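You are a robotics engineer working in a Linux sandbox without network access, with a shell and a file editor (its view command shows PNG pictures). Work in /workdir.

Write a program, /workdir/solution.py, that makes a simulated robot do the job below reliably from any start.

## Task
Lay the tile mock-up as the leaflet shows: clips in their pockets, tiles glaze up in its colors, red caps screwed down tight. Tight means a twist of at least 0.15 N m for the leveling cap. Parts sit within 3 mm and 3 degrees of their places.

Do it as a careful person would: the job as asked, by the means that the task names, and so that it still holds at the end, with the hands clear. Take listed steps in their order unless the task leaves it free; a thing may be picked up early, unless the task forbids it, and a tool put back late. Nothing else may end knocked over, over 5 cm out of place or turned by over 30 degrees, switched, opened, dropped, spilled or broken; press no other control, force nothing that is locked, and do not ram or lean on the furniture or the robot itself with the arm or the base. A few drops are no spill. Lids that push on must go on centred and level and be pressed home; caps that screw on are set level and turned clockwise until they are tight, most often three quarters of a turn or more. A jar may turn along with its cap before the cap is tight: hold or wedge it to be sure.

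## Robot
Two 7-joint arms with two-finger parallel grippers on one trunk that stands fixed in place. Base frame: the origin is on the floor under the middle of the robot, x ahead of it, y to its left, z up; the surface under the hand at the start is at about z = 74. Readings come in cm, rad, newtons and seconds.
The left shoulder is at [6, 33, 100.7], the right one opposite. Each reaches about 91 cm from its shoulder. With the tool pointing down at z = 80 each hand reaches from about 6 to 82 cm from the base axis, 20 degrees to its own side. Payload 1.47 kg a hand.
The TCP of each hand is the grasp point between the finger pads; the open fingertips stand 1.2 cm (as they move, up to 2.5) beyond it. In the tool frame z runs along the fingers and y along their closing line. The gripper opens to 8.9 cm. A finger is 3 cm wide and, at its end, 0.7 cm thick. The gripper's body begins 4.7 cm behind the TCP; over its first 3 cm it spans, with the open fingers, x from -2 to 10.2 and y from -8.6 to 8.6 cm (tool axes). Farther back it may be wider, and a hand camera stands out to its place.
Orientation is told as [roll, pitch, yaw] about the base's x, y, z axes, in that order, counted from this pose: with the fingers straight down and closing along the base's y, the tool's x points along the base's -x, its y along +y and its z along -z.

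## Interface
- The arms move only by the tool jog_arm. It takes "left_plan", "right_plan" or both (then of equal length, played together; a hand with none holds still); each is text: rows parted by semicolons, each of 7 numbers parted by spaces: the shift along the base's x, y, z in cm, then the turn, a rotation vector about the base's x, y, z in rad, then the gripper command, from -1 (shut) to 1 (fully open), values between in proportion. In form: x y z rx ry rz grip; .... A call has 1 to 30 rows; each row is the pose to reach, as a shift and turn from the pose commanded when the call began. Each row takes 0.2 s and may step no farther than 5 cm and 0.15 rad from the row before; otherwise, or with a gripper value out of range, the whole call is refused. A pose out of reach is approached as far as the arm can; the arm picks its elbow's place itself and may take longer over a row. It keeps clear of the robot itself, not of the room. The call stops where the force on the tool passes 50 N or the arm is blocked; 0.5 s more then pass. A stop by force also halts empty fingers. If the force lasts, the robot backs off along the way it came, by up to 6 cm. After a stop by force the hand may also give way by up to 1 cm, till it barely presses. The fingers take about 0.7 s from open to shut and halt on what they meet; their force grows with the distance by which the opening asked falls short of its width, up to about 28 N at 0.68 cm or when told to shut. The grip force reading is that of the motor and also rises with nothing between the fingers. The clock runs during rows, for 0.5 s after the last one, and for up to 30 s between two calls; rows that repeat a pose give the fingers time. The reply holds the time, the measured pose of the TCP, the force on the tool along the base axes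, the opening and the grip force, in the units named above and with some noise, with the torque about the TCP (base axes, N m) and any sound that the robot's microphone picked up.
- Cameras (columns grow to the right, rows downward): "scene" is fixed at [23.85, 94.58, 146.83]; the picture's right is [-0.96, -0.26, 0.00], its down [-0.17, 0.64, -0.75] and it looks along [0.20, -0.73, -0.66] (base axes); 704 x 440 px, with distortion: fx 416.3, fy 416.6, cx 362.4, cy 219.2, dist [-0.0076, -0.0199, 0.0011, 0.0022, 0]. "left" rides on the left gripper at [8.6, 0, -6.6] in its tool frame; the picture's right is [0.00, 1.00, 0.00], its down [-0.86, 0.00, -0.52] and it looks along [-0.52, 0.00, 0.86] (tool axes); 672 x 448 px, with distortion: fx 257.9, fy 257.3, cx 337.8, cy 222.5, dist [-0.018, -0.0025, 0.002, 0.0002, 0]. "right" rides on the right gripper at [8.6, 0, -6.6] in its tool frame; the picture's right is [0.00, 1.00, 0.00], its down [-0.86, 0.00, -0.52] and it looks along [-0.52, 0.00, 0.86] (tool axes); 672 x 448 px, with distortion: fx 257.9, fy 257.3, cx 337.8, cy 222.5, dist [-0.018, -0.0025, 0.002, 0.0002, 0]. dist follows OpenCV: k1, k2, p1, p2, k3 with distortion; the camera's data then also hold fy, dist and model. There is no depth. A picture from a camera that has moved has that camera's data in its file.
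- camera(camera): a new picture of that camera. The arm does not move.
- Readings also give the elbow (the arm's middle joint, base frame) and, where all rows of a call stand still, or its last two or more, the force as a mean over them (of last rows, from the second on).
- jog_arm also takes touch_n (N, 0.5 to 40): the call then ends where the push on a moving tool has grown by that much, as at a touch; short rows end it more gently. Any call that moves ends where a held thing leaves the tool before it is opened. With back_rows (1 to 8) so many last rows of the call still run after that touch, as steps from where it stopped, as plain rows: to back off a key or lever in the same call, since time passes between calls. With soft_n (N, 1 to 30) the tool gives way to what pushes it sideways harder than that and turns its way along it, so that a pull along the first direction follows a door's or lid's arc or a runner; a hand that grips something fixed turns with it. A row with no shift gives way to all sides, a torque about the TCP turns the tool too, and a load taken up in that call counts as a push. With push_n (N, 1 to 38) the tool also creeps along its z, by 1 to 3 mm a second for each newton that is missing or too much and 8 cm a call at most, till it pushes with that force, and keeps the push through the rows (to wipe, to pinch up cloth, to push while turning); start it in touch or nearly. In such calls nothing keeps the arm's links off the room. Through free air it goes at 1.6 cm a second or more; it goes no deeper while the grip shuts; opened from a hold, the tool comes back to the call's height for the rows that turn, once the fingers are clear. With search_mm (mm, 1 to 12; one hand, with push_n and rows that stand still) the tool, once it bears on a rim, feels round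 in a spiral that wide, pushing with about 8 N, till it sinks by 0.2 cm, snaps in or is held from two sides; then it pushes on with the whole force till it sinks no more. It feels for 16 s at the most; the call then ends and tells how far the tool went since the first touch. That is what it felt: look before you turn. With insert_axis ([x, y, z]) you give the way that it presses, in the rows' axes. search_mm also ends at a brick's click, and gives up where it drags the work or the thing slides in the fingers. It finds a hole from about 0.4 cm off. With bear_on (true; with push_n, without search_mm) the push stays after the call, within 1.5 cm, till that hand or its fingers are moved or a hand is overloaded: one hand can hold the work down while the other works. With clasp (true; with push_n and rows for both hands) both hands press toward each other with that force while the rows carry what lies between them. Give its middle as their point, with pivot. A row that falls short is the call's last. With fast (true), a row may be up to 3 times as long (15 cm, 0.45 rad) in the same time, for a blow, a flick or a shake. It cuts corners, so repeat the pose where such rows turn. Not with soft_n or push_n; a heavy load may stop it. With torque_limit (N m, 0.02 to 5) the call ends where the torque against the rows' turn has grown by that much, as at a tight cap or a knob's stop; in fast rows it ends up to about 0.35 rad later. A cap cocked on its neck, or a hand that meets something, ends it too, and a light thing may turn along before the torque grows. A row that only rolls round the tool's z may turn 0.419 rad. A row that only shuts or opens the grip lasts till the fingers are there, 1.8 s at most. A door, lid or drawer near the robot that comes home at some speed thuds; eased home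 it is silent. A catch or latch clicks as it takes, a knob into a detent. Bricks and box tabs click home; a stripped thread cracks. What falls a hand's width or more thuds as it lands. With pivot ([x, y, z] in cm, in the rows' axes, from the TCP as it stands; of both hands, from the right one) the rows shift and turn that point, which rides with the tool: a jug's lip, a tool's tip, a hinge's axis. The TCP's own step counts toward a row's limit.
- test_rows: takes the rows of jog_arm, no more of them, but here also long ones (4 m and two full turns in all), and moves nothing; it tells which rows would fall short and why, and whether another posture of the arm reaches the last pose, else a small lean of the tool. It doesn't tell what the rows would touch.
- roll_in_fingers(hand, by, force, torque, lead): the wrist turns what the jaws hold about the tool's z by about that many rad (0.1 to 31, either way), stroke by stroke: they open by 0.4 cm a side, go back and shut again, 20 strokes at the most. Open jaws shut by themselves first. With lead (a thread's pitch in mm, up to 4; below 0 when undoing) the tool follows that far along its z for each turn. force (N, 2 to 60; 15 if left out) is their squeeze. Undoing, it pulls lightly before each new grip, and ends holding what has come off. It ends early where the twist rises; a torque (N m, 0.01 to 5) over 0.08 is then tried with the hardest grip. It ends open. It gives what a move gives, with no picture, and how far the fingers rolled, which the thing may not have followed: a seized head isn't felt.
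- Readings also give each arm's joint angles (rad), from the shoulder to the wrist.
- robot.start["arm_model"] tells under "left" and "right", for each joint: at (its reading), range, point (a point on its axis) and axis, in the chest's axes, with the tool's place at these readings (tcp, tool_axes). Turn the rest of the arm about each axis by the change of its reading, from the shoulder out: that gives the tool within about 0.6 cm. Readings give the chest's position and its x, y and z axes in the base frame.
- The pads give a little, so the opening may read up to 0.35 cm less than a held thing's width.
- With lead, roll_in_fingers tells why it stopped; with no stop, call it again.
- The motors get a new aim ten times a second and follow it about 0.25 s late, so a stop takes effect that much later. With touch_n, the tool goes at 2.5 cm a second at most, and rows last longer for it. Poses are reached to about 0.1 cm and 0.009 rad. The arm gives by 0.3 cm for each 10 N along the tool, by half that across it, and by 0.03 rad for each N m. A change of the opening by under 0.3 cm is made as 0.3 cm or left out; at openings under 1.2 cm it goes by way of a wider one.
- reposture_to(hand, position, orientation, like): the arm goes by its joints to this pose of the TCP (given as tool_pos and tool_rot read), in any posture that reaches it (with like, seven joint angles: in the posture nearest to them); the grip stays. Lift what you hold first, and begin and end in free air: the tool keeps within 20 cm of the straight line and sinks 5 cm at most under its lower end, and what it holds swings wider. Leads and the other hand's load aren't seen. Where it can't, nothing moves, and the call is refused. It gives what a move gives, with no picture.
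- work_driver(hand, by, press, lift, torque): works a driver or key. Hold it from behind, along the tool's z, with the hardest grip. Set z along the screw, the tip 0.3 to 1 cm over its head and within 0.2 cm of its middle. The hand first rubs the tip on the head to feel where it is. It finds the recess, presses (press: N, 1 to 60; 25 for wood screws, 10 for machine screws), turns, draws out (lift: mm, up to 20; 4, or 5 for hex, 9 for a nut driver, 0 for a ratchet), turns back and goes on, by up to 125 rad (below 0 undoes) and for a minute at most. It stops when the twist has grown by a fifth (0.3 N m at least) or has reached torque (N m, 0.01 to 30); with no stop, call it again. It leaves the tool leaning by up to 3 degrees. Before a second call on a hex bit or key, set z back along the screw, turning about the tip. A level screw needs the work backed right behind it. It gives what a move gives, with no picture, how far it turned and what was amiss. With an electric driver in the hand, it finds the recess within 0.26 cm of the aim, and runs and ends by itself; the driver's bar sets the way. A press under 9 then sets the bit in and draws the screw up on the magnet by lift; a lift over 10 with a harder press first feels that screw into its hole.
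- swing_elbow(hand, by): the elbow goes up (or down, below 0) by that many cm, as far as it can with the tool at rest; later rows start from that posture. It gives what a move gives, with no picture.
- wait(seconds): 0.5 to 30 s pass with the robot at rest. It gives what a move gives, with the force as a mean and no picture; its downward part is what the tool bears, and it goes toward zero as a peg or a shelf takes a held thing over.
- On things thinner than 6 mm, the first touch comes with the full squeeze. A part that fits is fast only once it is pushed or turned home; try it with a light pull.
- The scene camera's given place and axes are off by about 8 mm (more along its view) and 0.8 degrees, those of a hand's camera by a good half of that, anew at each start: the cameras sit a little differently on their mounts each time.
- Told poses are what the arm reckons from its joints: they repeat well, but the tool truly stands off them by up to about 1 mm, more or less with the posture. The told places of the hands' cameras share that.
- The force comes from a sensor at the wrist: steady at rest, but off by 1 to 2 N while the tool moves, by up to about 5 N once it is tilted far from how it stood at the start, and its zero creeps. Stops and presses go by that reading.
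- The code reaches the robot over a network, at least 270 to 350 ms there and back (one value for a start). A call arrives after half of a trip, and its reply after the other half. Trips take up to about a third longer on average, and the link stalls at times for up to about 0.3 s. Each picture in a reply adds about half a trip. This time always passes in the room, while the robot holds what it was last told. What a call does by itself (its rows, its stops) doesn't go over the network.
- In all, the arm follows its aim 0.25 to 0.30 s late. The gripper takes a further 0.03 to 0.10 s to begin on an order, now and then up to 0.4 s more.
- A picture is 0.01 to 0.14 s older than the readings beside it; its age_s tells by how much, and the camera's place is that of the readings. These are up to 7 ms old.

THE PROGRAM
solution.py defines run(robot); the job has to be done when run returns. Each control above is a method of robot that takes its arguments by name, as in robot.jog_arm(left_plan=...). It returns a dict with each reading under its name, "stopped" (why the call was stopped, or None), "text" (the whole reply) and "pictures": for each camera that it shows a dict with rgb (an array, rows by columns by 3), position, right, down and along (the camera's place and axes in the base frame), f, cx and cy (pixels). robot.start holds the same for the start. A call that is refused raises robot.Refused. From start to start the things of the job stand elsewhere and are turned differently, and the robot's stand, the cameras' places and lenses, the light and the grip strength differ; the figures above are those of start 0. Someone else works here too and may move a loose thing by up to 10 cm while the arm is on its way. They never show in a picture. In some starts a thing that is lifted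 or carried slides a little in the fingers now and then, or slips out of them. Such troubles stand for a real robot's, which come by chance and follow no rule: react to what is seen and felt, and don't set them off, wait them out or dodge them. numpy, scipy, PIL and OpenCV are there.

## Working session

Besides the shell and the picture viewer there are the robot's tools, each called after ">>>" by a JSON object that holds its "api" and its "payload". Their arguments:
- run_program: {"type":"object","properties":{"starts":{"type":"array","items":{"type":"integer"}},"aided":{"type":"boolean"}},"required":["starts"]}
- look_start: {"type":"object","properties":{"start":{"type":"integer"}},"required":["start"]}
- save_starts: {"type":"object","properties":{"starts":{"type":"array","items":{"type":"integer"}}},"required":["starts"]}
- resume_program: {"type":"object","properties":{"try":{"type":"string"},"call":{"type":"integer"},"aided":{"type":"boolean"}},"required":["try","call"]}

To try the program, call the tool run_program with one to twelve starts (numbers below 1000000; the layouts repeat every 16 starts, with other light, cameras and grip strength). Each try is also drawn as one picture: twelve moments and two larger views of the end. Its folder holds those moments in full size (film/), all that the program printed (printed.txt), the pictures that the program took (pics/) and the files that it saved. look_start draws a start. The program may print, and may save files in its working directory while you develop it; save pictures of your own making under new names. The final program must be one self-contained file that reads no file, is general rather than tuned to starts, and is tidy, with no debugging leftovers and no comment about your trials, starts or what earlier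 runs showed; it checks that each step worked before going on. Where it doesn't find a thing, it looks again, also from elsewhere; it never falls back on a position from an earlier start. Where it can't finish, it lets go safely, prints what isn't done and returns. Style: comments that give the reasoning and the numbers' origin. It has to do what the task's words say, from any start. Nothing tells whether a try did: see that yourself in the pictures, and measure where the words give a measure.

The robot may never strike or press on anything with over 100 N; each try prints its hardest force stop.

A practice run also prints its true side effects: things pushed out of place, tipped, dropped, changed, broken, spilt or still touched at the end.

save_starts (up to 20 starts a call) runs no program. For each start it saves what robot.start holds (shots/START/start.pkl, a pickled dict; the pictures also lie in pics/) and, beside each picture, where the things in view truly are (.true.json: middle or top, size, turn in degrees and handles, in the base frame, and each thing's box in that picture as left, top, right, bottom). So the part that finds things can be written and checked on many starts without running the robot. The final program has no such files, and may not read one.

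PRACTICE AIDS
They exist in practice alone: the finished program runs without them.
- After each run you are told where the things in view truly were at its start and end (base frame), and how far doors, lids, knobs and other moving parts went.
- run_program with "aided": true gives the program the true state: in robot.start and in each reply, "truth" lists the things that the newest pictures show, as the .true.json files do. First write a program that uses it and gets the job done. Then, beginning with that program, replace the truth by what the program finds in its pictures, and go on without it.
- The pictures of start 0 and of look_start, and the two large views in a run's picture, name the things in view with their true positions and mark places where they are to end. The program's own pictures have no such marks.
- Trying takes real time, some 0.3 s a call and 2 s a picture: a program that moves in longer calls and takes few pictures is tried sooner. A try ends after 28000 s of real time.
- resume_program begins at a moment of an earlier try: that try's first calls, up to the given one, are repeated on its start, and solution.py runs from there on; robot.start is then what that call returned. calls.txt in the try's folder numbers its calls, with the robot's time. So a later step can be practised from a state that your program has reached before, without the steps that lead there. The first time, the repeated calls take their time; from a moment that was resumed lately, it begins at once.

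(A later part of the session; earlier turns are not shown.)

```bash
cd /workdir; ls; ls src; wc -l src/*.py; cat build.sh
```

```text
__pycache__
base.py
build.sh
colstat.py
ed.py
embed.py
fitgeo.py
g.pkl
geo.py
meas2.py
mont.py
mr.pkl
p1.txt
p2.txt
pics
plot.py
replay.py
runs
shots
show.sh
solution.py
src
src_bak1
st
start0
t_a.py
t_cases.py
t_dbg.py
t_ev.py
t_ev2.py
t_hunt.py
t_leaf.py
t_lib.py
t_map.py
t_parts.py
t_plan.py
t_plan2.py
t_s3.py
t_shape.py
t_vis.py
t_zoom.py
v
a_head.py
b_stray.py
b_vision.py
c_motion.py
d_setup.py
dev.py
e_plan.py
f_job.py
x_drop.py
x_e1.py
x_e2.py
x_e3.py
x_e4.py
x_e5.py
x_exp.py
x_job.py
x_state.py
x_survey.py
   199 src/a_head.py
   172 src/b_stray.py
   663 src/b_vision.py
   332 src/c_motion.py
   346 src/d_setup.py
    46 src/dev.py
   325 src/e_plan.py
   376 src/f_job.py
    13 src/x_drop.py
    22 src/x_e1.py
    46 src/x_e2.py
     9 src/x_e3.py
    17 src/x_e4.py
     4 src/x_e5.py
     7 src/x_exp.py
    46 src/x_job.py
     2 src/x_state.py
     8 src/x_survey.py
  2633 total
#!/bin/bash
cd /workdir; cat src/a_head.py src/b_vision.py src/b_stray.py src/c_motion.py src/d_setup.py src/e_plan.py "$@" > solution.py; python3 -m py_compile solution.py
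```

```bash
cd /workdir; cat src/a_head.py src/c_motion.py
```

```text
"""Lay the tile mock-up as its leaflet shows: clips, four rows of tiles, caps.

Lengths are in cm, angles in rad, forces in N, and places in the base frame unless said
otherwise. The file runs from the things' shapes over seeing and moving to the job itself.
"""
import math
from collections import namedtuple
from contextlib import contextmanager
from itertools import islice, product

import cv2
import numpy as np
from scipy.spatial.transform import Rotation

# --------------------------------------------------------------------------------------
# Geometry
# --------------------------------------------------------------------------------------

UP = np.array([0.0, 0.0, 1.0])


def turn(vector):
    """Rotation matrix of a rotation vector."""
    return cv2.Rodrigues(np.asarray(vector, float))[0]


def turn_vector(matrix):
    return Rotation.from_matrix(matrix).as_rotvec()


def wrap(angle, period=2 * math.pi):
    return (angle + period / 2) % period - period / 2


def ramp(value, zero, one):
    """Rises from 0 at value == zero to 1 at value == one."""
    return np.clip((value - zero) / (one - zero), 0, 1)


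def norm(vector):
    return np.linalg.norm(vector, axis=-1)


def unit(vector):
    return vector / norm(vector)


class Pose:
    """A frame: its axes (the columns of R) and its origin t."""

    def __init__(self, t=(0, 0, 0), R=np.eye(3)):
        self.t, self.R = np.array(t, float), R

    @staticmethod
    def level(x, y, z, yaw=0.0):
        return Pose((x, y, z), turn(yaw * UP))

    def __call__(self, points):
        return np.asarray(points) @ self.R.T + self.t

    def local(self, points):
        return (np.asarray(points) - self.t) @ self.R

    def __mul__(self, other):
        return Pose(self(other.t), self.R @ other.R)

    def inverse(self):
        return Pose(-self.t @ self.R, self.R.T)

    def shifted(self, shift):
        return Pose(self.t + shift, self.R)

    def nudged(self, step):
        """Shifted by step[:3] and turned by step[3:], both in the frame's own axes."""
        return self * Pose(step[:3], turn(step[3:]))

    @property
    def yaw(self):
        """Read off the y axis, which stays level when a part or the tool leans."""
        return math.atan2(-self.R[0, 1], self.R[1, 1])

    @property
    def tilt(self):
        return math.acos(min(1.0, self.R[2, 2]))


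def mean_pose(poses):
    return Pose(np.mean([pose.t for pose in poses], 0),
                Rotation.from_matrix([pose.R for pose in poses]).mean().as_matrix())


def box(half_x, half_y, bottom, top):
    return np.array(list(product((-half_x, half_x), (-half_y, half_y), (bottom, top))))


def circle(radius, z, count=24):
    angle = np.arange(count) * 2 * math.pi / count
    return np.c_[radius * np.cos(angle), radius * np.sin(angle), np.full(count, z)]


# --------------------------------------------------------------------------------------
# The things of the job. Their sizes were measured with the hand cameras and by touch.
# --------------------------------------------------------------------------------------

TABLE_GUESS = 74.0                  # as the task tells it; the fingers then feel it out

# The board's frame lies on the floor of its cells, in the middle of the tile field, with
# x to the right and y away from the label.
BOARD_FLOOR = 1.4                   # floor over the table
BOARD_X, BOARD_FRONT, BOARD_BACK = 17.0, -13.7, 12.5
BOARD_SHAPE = np.array(list(product((-BOARD_X, BOARD_X), (BOARD_FRONT, BOARD_BACK), (-BOARD_FLOOR, 0))))
LABEL_X, LABEL_FRONT, LABEL_BACK = 7.5, -13.4, -11.8
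RIB_HEIGHT, RIB_HALF = 0.4, 0.167   # ridges in the 0.5 cm joints, triangular in section
POCKET_HALF, POCKET_DEPTH = (1.55, 1.75), 0.4
POCKETS = ((-3.9, 5.5), (11.6, 5.5), (-11.6, -5.5), (3.9, -5.5))
RIBS = ([((-15.3, y), (15.3, y)) for y in (-5.5, 0.0, 5.5)]
        + [((x, y - 2.6), (x, y + 2.6)) for y in (8.25, -2.75) for x in (-7.75, 7.75)]
        + [((0.0, y - 2.6), (0.0, y + 2.6)) for y in (2.75, -8.25)])

# The leaflet's steps 3 to 6: one row each, from the back of the board to its label. The
# half tiles of a row come first, while the fingers still have room at their ends.
ROWS = ((("yellow", -11.625, 8.25), ("orange", 11.625, 8.25), ("white", 0.0, 8.25)),
        (("white", -7.75, 2.75), ("teal", 7.75, 2.75)),
        (("orange", -11.625, -2.75), ("yellow", 11.625, -2.75), ("teal", 0.0, -2.75)),
        (("teal", -7.75, -8.25), ("white", 7.75, -8.25)))

# A part's frame lies in the middle of its underside, with x along a tile or a clip's stem.
TILE_HEIGHT, TILE_HALF_WIDTH = 1.0, 2.5
TILE_HALF_LENGTH = {"white": 7.5, "teal": 7.5, "orange": 3.625, "yellow": 3.625}
TILES = tuple(TILE_HALF_LENGTH)
GLAZE_INSET, GLAZE_DEPTH = 0.03, 0.13       # the colour ends on the tile's rounded edge
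PLATE_HALF, PLATE_HEIGHT = (1.5, 1.7), 0.38
STEM_HALF, CLIP_HEIGHT = (0.65, 0.18), 3.9
CAP_FLANGE, CAP_BODY, CAP_BORE = 2.07, 1.45, 0.72       # radii
CAP_RIM, CAP_CONE, CAP_HEIGHT = 0.35, 0.75, 2.7         # heights
STOCK = {"clip": 4, "white": 3, "teal": 3, "orange": 2, "yellow": 2, "cap": 4}
NAMES = {kind: kind + " tile" if kind in TILES else kind for kind in STOCK}
# In so many turns about its z a part is the same; for the round cap 16 is choice enough.
SYMMETRY = {kind: 16 if kind == "cap" else 2 for kind in STOCK}

# Each shape is a list of convex pieces, given by their corners.
SHAPES = {kind: [box(half, TILE_HALF_WIDTH, 0, TILE_HEIGHT)]
          for kind, half in TILE_HALF_LENGTH.items()}
SHAPES["clip"] = [box(*PLATE_HALF, 0, PLATE_HEIGHT), box(*STEM_HALF, 0, CLIP_HEIGHT)]
SHAPES["cap"] = [np.r_[circle(CAP_FLANGE, 0), circle(CAP_FLANGE, CAP_RIM),
                       circle(CAP_BODY, CAP_CONE)],
                 np.r_[circle(CAP_BODY, 0), circle(CAP_BODY, CAP_HEIGHT)]]

# The leaflet is an A3 sheet on a stand. Its frame lies on the table under the middle of
# its lower edge, with x pointing to the back.
SHEET_WIDTH, SHEET_HEIGHT, SHEET_LEAN = 42.0, 29.7, math.radians(30)
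SHEET = Pose((0, 0, 0.4), turn((0, SHEET_LEAN, 0)))


class Part:
    def __init__(self, kind, pose, score=1.0, distance=0.0, stray=False):
        self.kind, self.pose = kind, pose
        self.score, self.distance = score, distance     # how well, from how far it was seen
        self.stray = stray          # it has fallen, and doesn't rest upright on the table

    def pieces(self):
        return [self.pose(piece) for piece in SHAPES[self.kind]]


# The parts in the leaflet's order, each with its pose in the board's frame.
CLIP_STEPS = [Part("clip", Pose((x, y, -POCKET_DEPTH))) for x, y in POCKETS]
TILE_STEPS = [Part(kind, Pose((x, y, 0))) for row in ROWS for kind, x, y in row]
CAP_STEPS = [Part("cap", Pose((x, y, TILE_HEIGHT))) for x, y in POCKETS]
STEPS = CLIP_STEPS + TILE_STEPS + CAP_STEPS


def alike(pose, turns):
    return [pose * Pose.level(0, 0, 0, 2 * math.pi * k / turns) for k in range(turns)]


def apart(kind, a, b):
    """How far the corners of a part at one pose are from where they'd be at the other."""
    corners = np.outer((0, CAP_HEIGHT), UP) if kind == "cap" else SHAPES[kind][0]
    return min(norm(a(corners) - pose(corners)).max() for pose in alike(b, 2))


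def finger_length(opening):
    """How far the fingertips stand beyond the TCP.

    The fingers swing on 5.5 cm links, which gives the 1.2 cm (open) to 2.5 cm of the data.
    """
    return 2.5 - 5.5 + math.sqrt(5.5 ** 2 - (opening / 2 - 0.9) ** 2)


def finger_pieces(opening):
    """The fingers, their links and the palm in the tool's frame, as its camera sees them."""
    tip, half = finger_length(opening), opening / 2
    pad = [(half, tip), (half + 0.8, tip), (half, tip - 4.2), (half + 1.5, tip - 4.2)]
    link = [(half, tip - 4.0), (half + 1.6, tip - 3.6), (half + 3.3, tip - 5.5),
            (half + 3.3, -6.0), (half - 1.0, -6.0)]
    return [np.array([(x, side * y, z) for y, z in outline for x in (-1.55, 1.55)])
            for outline in (pad, link) for side in (-1, 1)] + [box(3.8, 4.0, -5.2, -4.6)]


# --------------------------------------------------------------------------------------
# Moving the arms
# --------------------------------------------------------------------------------------

DOWN = np.diag([-1.0, 1.0, -1.0])   # the tool's axes at roll = pitch = yaw = 0
FULL_OPENING = 8.9
# From the arm's model: the last joint lies 24.7 cm behind the TCP and 7.6 cm off the
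# wrist's centre, and the forearm's own axis is cranked against the line from the elbow.
HAND_LENGTH, WRIST_OFFSET, UPPER_ARM, FOREARM, CRANK = 24.7, 7.6, 29.8, 35.1, 0.22
ARM_SPAN = UPPER_ARM + FOREARM - 1.6
MOST_TWIST = 2.45                   # the last joint ends at 3.05; the rest is the elbow's play
CARRY = 6.0                         # clears a cap on the board, which stands 5.1 cm high


# A way to hold a part: its pose in the tool's frame, its width between the fingers, how
# much worse that is than the best way, and in how many of the part's turns it will do.
Hold = namedtuple("Hold", "kind pose width cost turns")


class Setback(Exception):
    """A step didn't work; the caller looks again and tries anew."""


class GiveUp(Exception):
    """The job can't be finished."""


class Short(Setback):
    """The arm hasn't reached a pose."""


class Astray(Setback):
    """A part isn't where it should be, and is to be looked for round a place."""

    def __init__(self, kind, place, what):
        super().__init__(f"a {NAMES[kind]} {what}")
        self.kind, self.place = kind, place


def tool_pose(position, yaw, lean=0.0):
    """The tool pointing down, then leant about its closing line so that its camera rises."""
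    return Pose(position, turn(yaw * UP) @ turn((0, lean, 0)) @ DOWN)


def lean_of(tool):
    return math.asin(np.clip(tool.R[2, 0], -1, 1))


def beyond_corner(a, b):
    """The signed distance from a corner's solid, given those from its two faces."""
    return np.hypot(np.maximum(a, 0), np.maximum(b, 0)) + np.minimum(np.maximum(a, b), 0)


class Obstacle:
    """A box on a pose, or with a radius an upright cylinder."""

    def __init__(self, pose, half_x, half_y, height, radius=0.0):
        self.pose, self.radius = pose * Pose((0, 0, height / 2)), radius
        self.half = np.array([half_x, half_y, height / 2])

    def distance(self, points):
        """Below 0 inside."""
        x, y, z = np.moveaxis(np.abs(self.pose.local(points)) - self.half, -1, 0)
        return beyond_corner(beyond_corner(x, y) - self.radius, z)


def part_obstacles(part):
    if part.kind == "clip":
        return [Obstacle(part.pose, *PLATE_HALF, PLATE_HEIGHT),
                Obstacle(part.pose, *STEM_HALF, CLIP_HEIGHT)]
    if part.kind == "cap":
        return [Obstacle(part.pose, 0, 0, 0.5, CAP_FLANGE),
                Obstacle(part.pose, 0, 0, CAP_HEIGHT, CAP_BODY)]
    return [Obstacle(part.pose, TILE_HALF_LENGTH[part.kind], TILE_HALF_WIDTH, TILE_HEIGHT)]


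def leaflet_obstacle(pose):
    """A block behind the sheet, thick enough to take in the stand."""
    return Obstacle(pose * SHEET * Pose((9, 0, -1)), 9, SHEET_WIDTH / 2, SHEET_HEIGHT + 1)


def clearance(spheres, obstacles):
    """The least gap between spheres (rows of x, y, z, radius) and obstacles."""
    return min((float((obstacle.distance(spheres[..., :3]) - spheres[..., 3]).min())
                for obstacle in obstacles), default=math.inf)


def finger_spheres(tool, opening):
    """Points round the fingers' square ends, and spheres up their length."""
    tip = finger_length(opening)
    spheres = np.array([(x * (1.5 - radius), side * (opening / 2 + out), tip - back, radius)
                        for back, out, radius in ((0, 0, 0), (0, 0.75, 0), (0.9, 0.4, 0.4),
                                                  (1.7, 0.5, 0.5), (2.5, 0.6, 0.6), (3.4, 0.7, 0.7))
                        for x in (-1, -0.5, 0, 0.5, 1) for side in (-1, 1)])
    return carried(tool, spheres)


def part_spheres(part):
    """Points all over a part's surface, about 1.3 cm apart at the most."""
    points = []
    for piece in SHAPES[part.kind]:
        low, high = piece.min(0), piece.max(0)
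        grid = product(*(np.linspace(a, b, 2 + int((b - a) / 1.3)) for a, b in zip(low, high)))
        points += list(piece if part.kind == "cap" else grid)
    return np.c_[part.pose(points), np.zeros(len(points))]


def carried(pose, spheres):
    return np.c_[pose(spheres[:, :3]), spheres[:, 3]]


class Arm:
    def __init__(self, robot, side):
        self.robot, self.side = robot, side
        self.sign = 1 if side == "left" else -1
        chest = Pose(robot.start["chest position"], np.array(robot.start["chest axes"], float).T)
        self.shoulder = chest(robot.start["arm_model"][side]["point"][1])
        self.camera = Camera()
        self.camera_offsets = []        # the camera's told pose on the tool, for each picture
        self.read(robot.start)
        self.aim = self.pose            # the commanded pose, from which rows are counted
        self.asked_opening = self.opening
        self.load = None                # the Hold on what the fingers carry
        self.load_bias = Pose()         # by how much the camera misjudges the load's pose

    def read(self, reply):
        self.reply = reply
        angles = Rotation.from_euler("xyz", reply[self.side + "_tool_rot"])
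        self.pose = Pose(reply[self.side + "_tool_pos"], angles.as_matrix() @ DOWN)
        self.opening = reply[self.side + "_width"]
        self.force = np.array(reply[self.side + "_force"])
        return reply

    def view(self, reply=None):
        picture = (reply or self.robot.camera(camera=self.side))["pictures"][self.side]
        # The tool's reading comes in steps of up to 1 mm and the camera's doesn't, so the
        # tool's pose is taken from the camera's, by the mean of their offsets.
        told = told_pose(picture)
        self.camera_offsets.append(self.pose.inverse() * told)
        self.pose = told * mean_pose(self.camera_offsets).inverse()
        load = Part(self.load.kind, self.pose * self.load.pose).pieces() if self.load else ()
        return View(picture, self.camera, self.pose, self.opening, load)

    # ---- what the arm can do ----

    def bearing(self, position):
        return math.atan2(position[1] - self.shoulder[1], position[0] - self.shoulder[0])

    def twist(self, tool):
        """The tool's yaw from where its camera faces away from the shoulder.

        That is the middle of the last joint's range.
        """
        return wrap(tool.yaw - self.bearing(tool.t) - math.pi)

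    def twisted(self, position, twist, lean=0.0):
        return tool_pose(position, self.bearing(position) + math.pi + twist, lean)

    def wrist(self, tool):
        """The last joint, the wrist's centre and the forearm's direction, with the elbow up."""
        joint = tool((0, 0, -HAND_LENGTH))
        forearm = joint - self.shoulder
        for _ in range(3):      # the wrist's offset lies in one plane with forearm and tool
            centre = joint - WRIST_OFFSET * unit(tool.R @ (forearm @ tool.R * (1, 1, 0)))
            span, line = norm(centre - self.shoulder), unit(centre - self.shoulder)
            cosine = (span ** 2 + FOREARM ** 2 - UPPER_ARM ** 2) / (2 * span * FOREARM)
            dip = math.acos(min(1.0, cosine)) + CRANK
            forearm = line * math.cos(dip) + unit(line * line[2] - UP) * math.sin(dip)
        return joint, centre, forearm

    def spare_reach(self, tool):
        """How many cm the arm has to spare at a pose; below 0 where it can't take it."""
        _, centre, forearm = self.wrist(tool)
        x, y, _ = forearm @ tool.R
        span, twist = norm(centre - self.shoulder), self.twist(tool)
        # Nearer than 17 cm the arm is folded up, and a wrist that gets straight flips over.
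        last_joint = twist + wrap(math.atan2(y, x) - twist)
        if (max(abs(last_joint), abs(twist)) > MOST_TWIST or span < 17
                or math.hypot(x, y) < 0.15 or abs(last_joint - twist) > 1.3):
            return -math.inf
        return ARM_SPAN - span

    def strain(self):
        """How far the arm has drifted from its elbow-up posture: 1 at the joints' ends."""
        joints = self.reply[self.side + "_joint angles"]
        return max(abs(joints[0]), abs(joints[2]), abs(joints[4])) / 3.05

    def spheres(self, tool, opening):
        """The hand above the fingers, its camera, the wrist and the forearm as spheres."""
        tip, half = finger_length(opening), opening / 2
        hand = np.array([(0, half + 1.4, tip - 5.6, 1.8), (0, -half - 1.4, tip - 5.6, 1.8),
                         (0, half + 1.5, -7.5, 2.7), (0, -half - 1.5, -7.5, 2.7),
                         (8.6, 0, -6.9, 2.5), (6, 0, -10.5, 2.5), (-4.5, 0, -13, 3.0),
                         (0, 0, -10, 5.2), (0, 0, -15, 5.2), (0, 0, -20, 5.2)])
        joint, centre, _ = self.wrist(tool)
        back = unit(self.shoulder - centre)
        arm = np.array([joint, centre, centre + 9 * back, centre + 18 * back])
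        return np.r_[carried(tool, hand), np.c_[arm, [6.5] * 4]]

    # ---- moves ----

    def call(self, control, **arguments):
        try:
            return self.read(control(**arguments))
        except self.robot.Refused as refusal:
            raise Setback(f"refused: {refusal}") from refusal

    def play(self, poses, openings, **options):
        """Runs rows through the poses. Returns the reply."""
        rows = []
        for pose, opening in zip(poses, openings):
            grip = np.clip(2 * opening / FULL_OPENING - 1, -1, 1)
            row = (*(pose.t - self.aim.t), *turn_vector(pose.R @ self.aim.R.T), grip)
            rows.append(" ".join(f"{value:.4f}" for value in row))
        reply = self.call(self.robot.jog_arm, **{self.side + "_plan": ";".join(rows)}, **options)
        self.asked_opening = openings[-1]
        # Where a call ends early or falls short, the robot counts on from where it is.
        arrived = not reply["stopped"] and self.is_at(poses[-1]) and "push_n" not in options
        self.aim = poses[-1] if arrived else self.pose
        return reply

    def is_at(self, pose):
        """Within about twice what the joints' steps leave over."""
        return (norm(pose.t - self.pose.t) < 0.25
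                and norm(turn_vector(pose.R @ self.pose.R.T)) < 0.018)

    def line(self, goal, step, start=None):
        """Poses from the aim to the goal, each within a row's limits of the one before."""
        start = start or self.aim
        shift, rotation = goal.t - start.t, turn_vector(goal.R @ start.R.T)
        count = max(1, math.ceil(norm(shift) / step), math.ceil(norm(rotation) / 0.146))
        return [Pose(start.t + shift * k, turn(rotation * k) @ start.R)
                for k in np.arange(1, count + 1) / count]

    def follow(self, poses, opening=None, exact=True):
        """Moves through free air."""
        opening = self.asked_opening if opening is None else opening
        ahead = list(poses)
        while ahead:
            # 20 rows keep a call's turn under half a turn, where a rotation vector wraps.
            rows = [row for start, goal in zip([self.aim] + ahead, ahead)
                    for row in self.line(goal, 4.5, start)]
            rows, ahead = rows[:20], rows[20:]
            stopped = self.play(rows, [opening] * len(rows))["stopped"]
            self.check_load()
            if stopped:
                raise Setback(f"{self.side} arm stopped: {stopped}")
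        if exact and not self.is_at(poses[-1]):
            rows = self.line(poses[-1], 3)[:20]
            self.play(rows, [opening] * len(rows))
            self.check_load()
            if not self.is_at(poses[-1]):
                raise Short(f"{self.side} arm falls short of {poses[-1].t.round(1)}")

    def move(self, goal, opening=None, step=3.0):
        self.follow(self.line(goal, step), opening)

    def feel(self, goal, step=0.5, expected=0.0):
        """Moves slowly toward the goal. Returns whether it was stopped by a touch.

        The force reading is off by up to 2 N on the move, so a touch is 5 N, and counts only
        if it comes twice at one place or within the expected distance of the goal.
        """
        stop = None
        for _ in range(5):
            rows = self.line(goal, max(step, norm(goal.t - self.aim.t) / 29))[:30]
            stopped = self.play(rows, [self.asked_opening] * len(rows), touch_n=5)["stopped"]
            self.check_load()
            if not stopped:
                return False
            if norm(self.pose.t - goal.t) < expected or (
                    stop is not None and norm(self.pose.t - stop) < 0.15):
                break
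            stop = self.pose.t
        return True

    def check_load(self):
        """The pads give by up to 0.35 cm, but empty fingers shut all the way."""
        if self.load is not None and (self.opening < max(0.15, self.load.width - 0.6)
                                      or "left the tool" in str(self.reply["stopped"])):
            kind, self.load = self.load.kind, None
            raise Astray(kind, self.pose.t, "slipped out of the fingers")

    def reposture(self, tool):
        """Goes to a pose near the shoulder by the joints, ending with the elbow up."""
        like = [-self.sign * self.bearing(tool.t), -0.56, 0, 2.5, 0, 1.2, self.sign * self.twist(tool)]
        self.call(self.robot.reposture_to, hand=self.side, position=tool.t.tolist(), like=like,
                  orientation=Rotation.from_matrix(tool.R @ DOWN).as_euler("xyz").tolist())
        self.aim = tool if self.is_at(tool) else self.pose
        self.check_load()

    def set_opening(self, opening):
        self.play([self.aim], [opening])

    def route(self, goal, obstacles, opening):
        """Rows to the goal that keep the hand, and what it holds, off the obstacles.

        The twist runs evenly, so the last joint stays in its range. Where the straight
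        way is barred, the hand draws back toward the robot.
        """
        joint = self.sign * self.reply[self.side + "_joint angles"][6]
        start = np.r_[self.aim.t, joint + wrap(self.twist(self.aim) - joint), lean_of(self.aim)]
        end = np.r_[goal.t, self.twist(goal), lean_of(goal)]

        def gap(tool):
            spheres = [self.spheres(tool, opening), finger_spheres(tool, opening)]
            if self.load is not None:
                spheres.append(part_spheres(Part(self.load.kind, tool * self.load.pose)))
            return clearance(np.vstack(spheres), obstacles)

        least = min(1.5, gap(self.aim) - 0.2, gap(goal) - 0.2)
        for back in (None, 0, 5, 10, 15, 20, 28):
            stops = [start, end]
            if back is not None:
                x = min(start[0], end[0]) - back
                stops[1:1] = [np.r_[x, start[1:]], np.r_[x, end[1:]]]
            poses = []
            for a, b in zip(stops, stops[1:]):
                swing = abs(b[3] - a[3] + self.bearing(b) - self.bearing(a))
                count = max(1, math.ceil(norm(b[:3] - a[:3]) / 4),
                            math.ceil(math.hypot(swing, b[4] - a[4]) / 0.14))
                while True:     # the bearing runs unevenly along a line near the shoulder
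                    leg = [self.twisted(s[:3], *s[3:]) for s in np.linspace(a, b, count + 1)]
                    if all(norm(turn_vector(p.R @ q.R.T)) < 0.145 for p, q in zip(leg, leg[1:])):
                        break
                    count += 1
                poses += leg[1:]
            if min(map(gap, poses)) > least:
                return poses[:-1] + [goal]
        raise Setback(f"no clear way for the {self.side} arm")
```

```bash
cd /workdir; cat src/d_setup.py
```

```text
# --------------------------------------------------------------------------------------
# Knowing where things are
# --------------------------------------------------------------------------------------

BOARD_SPREAD = (0.3, 0.3, 0.04, 0, 0, 0.01)     # the arm's own error is about 1 mm at the most


class Bench:
    """The two arms and what is known of the things on the table."""

    def __init__(self, robot):
        self.robot = robot
        self.arms = [Arm(robot, side) for side in ("left", "right")]
        self.scene = Camera()
        self.first_views = [arm.view(robot.start) for arm in self.arms]
        self.board = self.leaflet = None
        self.loose = []             # parts on the table
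        self.laid = []              # parts in their places, with poses in the board's frame
        self.table_top = []         # points that are known to lie on the table

    @property
    def table(self):
        return TABLE_GUESS if self.board is None else self.board.t[2] - BOARD_FLOOR

    def laid_parts(self):
        return [Part(part.kind, self.board * part.pose) for part in self.laid]

    @contextmanager
    def without(self, part):
        """For planning as if a loose part were gone."""
        loose = self.loose
        self.loose = [other for other in loose if other is not part]
        yield
        self.loose = loose

    def tall_obstacles(self):
        return [] if self.leaflet is None else [leaflet_obstacle(self.leaflet)]

    def board_obstacle(self):
        foot = self.board * Pose((0, (BOARD_FRONT + BOARD_BACK) / 2, -BOARD_FLOOR))
        return Obstacle(foot, BOARD_X, (BOARD_BACK - BOARD_FRONT) / 2, BOARD_FLOOR + RIB_HEIGHT)

    def low_obstacles(self, but=None):
        parts = [part for part in self.loose if part is not but] + self.laid_parts()
        return [obstacle for part in parts for obstacle in part_obstacles(part)]

    # ---- going places ----

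    def park(self, arm):
        """Beside its shoulder's line, high up, where the other hand never needs to be."""
        place = np.r_[arm.shoulder[:2] + (30, 9 * arm.sign), self.table + 24]
        goal = arm.twisted(place, np.clip(arm.twist(arm.aim), -1, 1))
        try:
            if norm(arm.aim.t - place) > 1:
                self.rise(arm)
                arm.follow(arm.route(goal, self.tall_obstacles(), arm.asked_opening))
        except Short:
            if norm(arm.pose.t - place) > 12:
                arm.follow(arm.line(Pose(place, arm.pose.R), 4), exact=False)
        if norm(arm.aim.t - place) > 1 or arm.strain() > 0.25:
            arm.reposture(goal)

    def rise(self, arm):
        goal = self.above(arm.aim, arm.opening, arm.load)
        if goal.t[2] > arm.aim.t[2] + 0.5:
            arm.move(goal)

    def above(self, tool, opening, load=None):
        """Straight over a pose, where fingers and load pass over all but the leaflet."""
        lowest = finger_spheres(tool, opening)[:, 2].min()
        if load is not None:
            lowest = min(lowest, part_spheres(Part(load.kind, tool * load.pose))[:, 2].min())
        tops = [piece[:, 2].max() + 0.9 for part in self.loose if part.stray for piece in part.pieces()]
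        return tool.shifted(max(0.0, max([self.table + CARRY, *tops]) - lowest) * UP)

    def travel(self, arm, goal, opening=None):
        for other in self.arms:
            if other is not arm or arm.strain() > 0.7:
                self.park(other)
        self.rise(arm)
        widest = arm.opening if opening is None else max(arm.opening, opening)
        arm.follow(arm.route(goal, self.tall_obstacles(), widest), opening)

    def can_hover(self, arm, tool, opening=FULL_OPENING, margin=1.0):
        return (arm.spare_reach(tool) > 0
                and clearance(arm.spheres(tool, opening), self.tall_obstacles()) > margin)

    def look_from(self, arm, position, twist, lean):
        """A view from there, or from a more homely pose if reach or the leaflet ask for it."""
        home = np.r_[arm.shoulder[:2] + 32 * unit((position - arm.shoulder)[:2]), position[2]]
        for k in np.linspace(0, 1, 25):
            tool = arm.twisted(position + k * (home - position), twist, lean * (1 - k * k))
            if self.can_hover(arm, tool, margin=3):
                self.travel(arm, tool, None if arm.load else FULL_OPENING)
                return arm.view()
        raise Setback(f"the {arm.side} hand finds no place to look from")

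    def look_round(self, place):
        """Views of a place from three sides, by the arm that is nearer to it."""
        arm = min(self.arms, key=lambda arm: norm(place - arm.shoulder) + 99 * bool(arm.load))
        way = 1 if arm.twist(arm.aim) < 0 else -1
        far = float(ramp(norm((place - arm.shoulder)[:2]), 60, 80))
        position = np.r_[place[:2], self.table + 13]
        return [self.look_from(arm, position, way * twist, lean)
                for twist, lean in ((-1.8, 0.1), (0.0, 0.1 + 0.5 * far), (1.8, 0.1))]

    def lookouts(self):
        """Poses to search the table from, as (arm, position, twist, lean), the best first.

        A lean of 0.55 turns the camera straight down.
        """
        for radius, bearing, height, twist, lean in (
                (45, 0.0, 28, 0.0, 0.65), (33, 0.0, 22, 0.0, 0.2), (45, -0.2, 26, 2.2, 0.0),
                (64, 0.0, 20, 0.0, 0.55), (50, 0.35, 22, -0.8, 0.45), (52, -0.55, 22, 0.8, 0.45),
                (32, -0.8, 20, -1.2, 0.45), (66, -0.35, 18, -0.7, 0.55), (35, 0.5, 20, 1.0, 0.45)):
            for arm in self.arms:
                angle = arm.sign * bearing
                place = arm.shoulder[:2] + radius * np.array([math.cos(angle), math.sin(angle)])
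                yield arm, np.r_[place, self.table + height], -arm.sign * twist, lean

    # ---- the board and the leaflet ----

    def spot_board(self, view):
        """Searches one view for the board, and takes its pose if the edges bear it out."""
        floor = self.table + BOARD_FLOOR
        _, pose = search_board(view, floor, self.laid)
        if pose is None:
            return False
        spread = (1, 1, 0.04, 0, 0, 0.03) if view.camera.calibrated else (1, 1, 1, 0.02, 0.02, 0.03)
        fit = fit_board(view, pose, spread, self.laid, reaches=(8, 4, 3, 2))
        # A false match, or the board turned about, bears out 15 % to 70 % of the edges.
        if fit.share < 0.75 or fit.count < 60:
            return False
        self.board = Pose.level(*fit.pose.t[:2], floor, fit.pose.yaw)
        return True

    def find_board(self, views=()):
        if any(map(self.spot_board, views)):
            return
        if self.board is not None:
            for arm, twist in product(self.arms, (0.0, 1.5)):
                position = np.r_[self.board.t[:2], self.table + 24]
                if self.spot_board(self.look_from(arm, position, twist, 0.5)):
                    return
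        if not any(self.spot_board(self.look_from(*lookout)) for lookout in self.lookouts()):
            raise Setback("the board isn't to be seen")

    def refit_board(self, view):
        """The board's pose as this view has it, which takes up the arm's own error there.

        None if the board isn't where it was.
        """
        fit = fit_board(view, self.board, BOARD_SPREAD, self.laid)
        # In its place the board bears out 70 % or more of its edges, once moved under 50 %.
        if fit.share < 0.58 or fit.count < 15:
            return None
        self.board = Pose.level(*fit.pose.t[:2], self.board.t[2], fit.pose.yaw)
        return fit.pose

    def find_leaflet(self, views):
        """Takes the best match among the views; a true one scores 0.45 to 0.9."""
        score, pose = max((search_leaflet([view], self.table) for view in views),
                          key=lambda found: found[0])
        if score > 0.4:
            self.leaflet = pose
        return score > 0.4

    def calibrate_hand(self, arm):
        """Looks at the board from all round and feels its floor, to learn the camera's mount."""
        views = []
        way = 1 if arm.twist(arm.aim) < 0 else -1
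        for twist, lean, height, shift in ((-1.9, 0.1, 17, (-4, 4)), (-0.9, 0.4, 14, (-7, 9)),
                                           (0.3, 0.3, 17, (-1, 2)), (1.3, 0.35, 13, (-6, 3))):
            position = np.r_[self.board.t[:2] + np.multiply(shift, (1, arm.sign)),
                             self.table + height]
            views.append(self.look_from(arm, position, way * twist, lean))
        board = calibrate(views, self.board, 1.0)
        if board is None:
            self.find_board(views[::-1])
            return False
        self.board = board
        # The shut fingers are 3 by 1.4 cm and fit into any cell.
        spot = min((board((x, y, 0)) for row in ROWS for _, x, y in row if abs(x) < 10),
                   key=lambda point: norm(point - arm.shoulder))
        tool = min((tool_pose(spot + finger_length(0) * UP, board.yaw + k * math.pi)
                    for k in (0, 1)), key=lambda pose: abs(arm.twist(pose)))
        self.travel(arm, tool.shifted(CARRY * UP), 0.0)
        touched = arm.feel(tool.shifted(-0.6 * UP), 0.25)
        floor = arm.pose.t[2] - finger_length(0)
        self.rise(arm)
        # Had the board been moved meanwhile, the fingers might have met a rib.
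        view = arm.view()
        fit = fit_board(view, board, (0.3, 0.3, 0.3, 0, 0, 0.01))
        if not touched or fit.share < 0.7 or norm((fit.pose.t - board.t)[:2]) > 0.6:
            self.find_board([view])
            return False
        board = calibrate(views, Pose.level(*board.t[:2], floor, board.yaw), 0.02)
        if board is None:
            return False
        self.board = board
        arm.camera.wood = np.median([wood_tint(view, board) for view in views], 0)
        return True

    def study_leaflet(self):
        """Looks at the whole sheet with a calibrated camera. Returns that view."""
        x, y, _ = (self.leaflet or self.board.shifted((20, 0, 0))).t
        for (back, height, lean), arm in product(
                ((18, 34, 0.9), (18, 36, 0.8), (24, 36, 0.8), (30, 36, 0.7)), self.arms):
            tool = tool_pose((x - back, y, self.table + height), math.pi, lean)
            if self.can_hover(arm, tool, margin=3):
                self.travel(arm, tool, FULL_OPENING)
                view = arm.view()
                if self.find_leaflet([view]):
                    return view
        raise Setback("the leaflet isn't to be seen")

    # ---- the loose parts ----

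    def note(self, view):
        """Brings the loose parts up to date with a view. Returns those that it shows."""
        strays = [part for part in self.loose if part.stray]
        hidden = [piece for part in self.laid_parts() + strays for piece in part.pieces()]
        search = Search(view, self.board, self.table, hidden + leaflet_pieces(self.leaflet))
        self.loose = [part for part in self.loose if part.stray or not search.is_gone(part)]
        shown = [part for part in search.parts([part for part in self.loose if not part.stray])
                 if self.board_obstacle().distance(part.pose.t) > 0.5
                 and not any(overlap(stray, part) for stray in strays)]
        for part in shown:
            rivals = [old for old in self.loose if overlap(old, part)]
            # A fit is the surer the nearer it was seen; a part may also have been moved.
            if part.score > 0.8 and part.distance < 45 or all(
                    part.score - part.distance / 100 > old.score - old.distance / 100 - 0.1
                    or part.kind == old.kind and part.distance < 22 for old in rivals):
                self.loose = [old for old in self.loose if old not in rivals] + [part]
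            if part.score > 0.8 and part.kind != "clip":    # a clip may be a false find
                self.table_top += list(part.pieces()[0][:, :2])
        return [part for part in shown if part in self.loose]

    def missing(self, least_score=0.7):
        """The kinds of which fewer parts are known than the leaflet lists."""
        known = [part.kind for part in self.laid + self.loose if part.score > least_score]
        return [kind for kind, count in STOCK.items() if known.count(kind) < count]

    def survey(self, kinds=STOCK):
        """Searches the table from one lookout after another, till these kinds are all found."""
        for lookout in self.lookouts():
            if not set(kinds) & set(self.missing()):
                return
            self.note(self.look_from(*lookout))

    # ---- checking, and finding what has gone astray ----

    def looks_at_board(self, views):
        """(view, the board's pose in it) for the views that show the board in its place."""
        return [(view, board) for view in views if (board := self.refit_board(view))]

    def is_in_place(self, step, looks):
        """Whether a look shows a step's part in its place; None if none shows the place."""
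        verdict = None
        for view, board in looks:
            part = Part(step.kind, board * step.pose)
            top = part.pose.t[2] + {"clip": PLATE_HEIGHT, "cap": CAP_HEIGHT}.get(step.kind, TILE_HEIGHT)
            higher = [piece for other in self.laid_parts() + self.loose for piece in other.pieces()
                      if piece[:, 2].max() > top + 0.3]
            fit = fit_part([(view, view.clear(higher))], part, (0.3, 0.3, 0.3, 0.1, 0.1, 0.1))
            # In its place a part measures up to 2 mm off; up on a rib, 4.5 mm or more.
            if fit.share > 0.6 and fit.count > 15 and apart(step.kind, fit.pose, part.pose) < 0.3:
                return True
            if fit.in_view > 30 and norm(part.pose.t - view.pose.t) < 30:
                verdict = False
        return verdict

    def review(self, looks):
        """Strikes off the laid parts that have left their places. Pinned ones can't have."""
        for step in self.laid[:]:
            pinned = any(other.pose.t[2] > step.pose.t[2] and overlap(step, other)
                         for other in self.laid)
            if not pinned and self.is_in_place(step, looks) is False:
                self.laid.remove(step)

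    def hunt(self, kind, place, views):
        """Searches the views for a part of a kind that isn't known yet, however it lies."""
        part = Hunt(kind, place, views, self.board, self.loose + self.laid_parts(),
                    leaflet_pieces(self.leaflet)).part()
        if part is None:
            return False
        lowest, highest = np.percentile(part.pose(SHAPES[kind][0] * (1, 1, 0))[:, 2], (0, 100))
        if self.table - 0.35 < lowest and highest < self.table + 0.35:
            level = Pose.level(*part.pose.t[:2], self.table, part.pose.yaw)
            self.loose = [other for other in self.loose if other.stray or not overlap(other, part)]
            self.loose.append(Part(kind, level, max(part.score, 0.75), 20))
        else:
            self.loose.append(Part(kind, part.pose, max(part.score, 0.75), 20, stray=True))
        return True

    def look_over(self, place, step=None, kind=None):
        """Brings all round a place up to date, where a part of a kind may have fallen.

        It may have fallen right into the place of the step at hand.
        """
        views = self.look_round(place)
        looks = self.looks_at_board(views)
        if not looks and self.board_obstacle().distance(place) < 8:
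            self.find_board(views)
            looks = self.looks_at_board(views)
        self.loose = [part for part in self.loose
                      if not part.stray or norm((part.pose.t - place)[:2]) > 13]
        if step and kind == step.kind != "cap" and self.is_in_place(step, looks):
            self.laid.append(step)
        elif kind:
            self.hunt(kind, place, views)
        for view in views:
            self.note(view)
        # A stray hides edges of the parts that it lies on.
        if not any(part.stray for part in self.loose):
            self.review(looks)
        for other in STOCK:
            while other in self.missing() and self.hunt(other, place, views):
                pass

    def search(self, step):
        """Searches the whole table for a step's part, at last also for one that has fallen."""
        self.survey([step.kind])
        low, high = np.min(self.table_top, 0), np.max(self.table_top, 0)
        for x, y in product(*(np.linspace(a + 6, b - 6, 1 + math.ceil((b - a - 12) / 24))
                              for a, b in zip(low, high))):
            if any(part.kind == step.kind for part in self.loose):
                return
            self.look_over(np.array([x, y, self.table]), kind=step.kind)

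    def set_up(self):
        if self.board is None:
            start = self.robot.start
            views = [*self.first_views, View(start["pictures"]["scene"], self.scene)]
            self.find_leaflet(views)
            self.find_board(views)
        for arm in self.arms:
            if arm.strain() > 0.25:
                self.park(arm)
            if arm.camera.wood is None and not any(self.calibrate_hand(arm) for _ in range(3)):
                raise Setback(f"the {arm.side} camera can't be calibrated")
        self.study_leaflet()
        self.table_top += list(self.board(box(BOARD_X, BOARD_BACK, 0, 0))[:, :2])
        self.survey()
```

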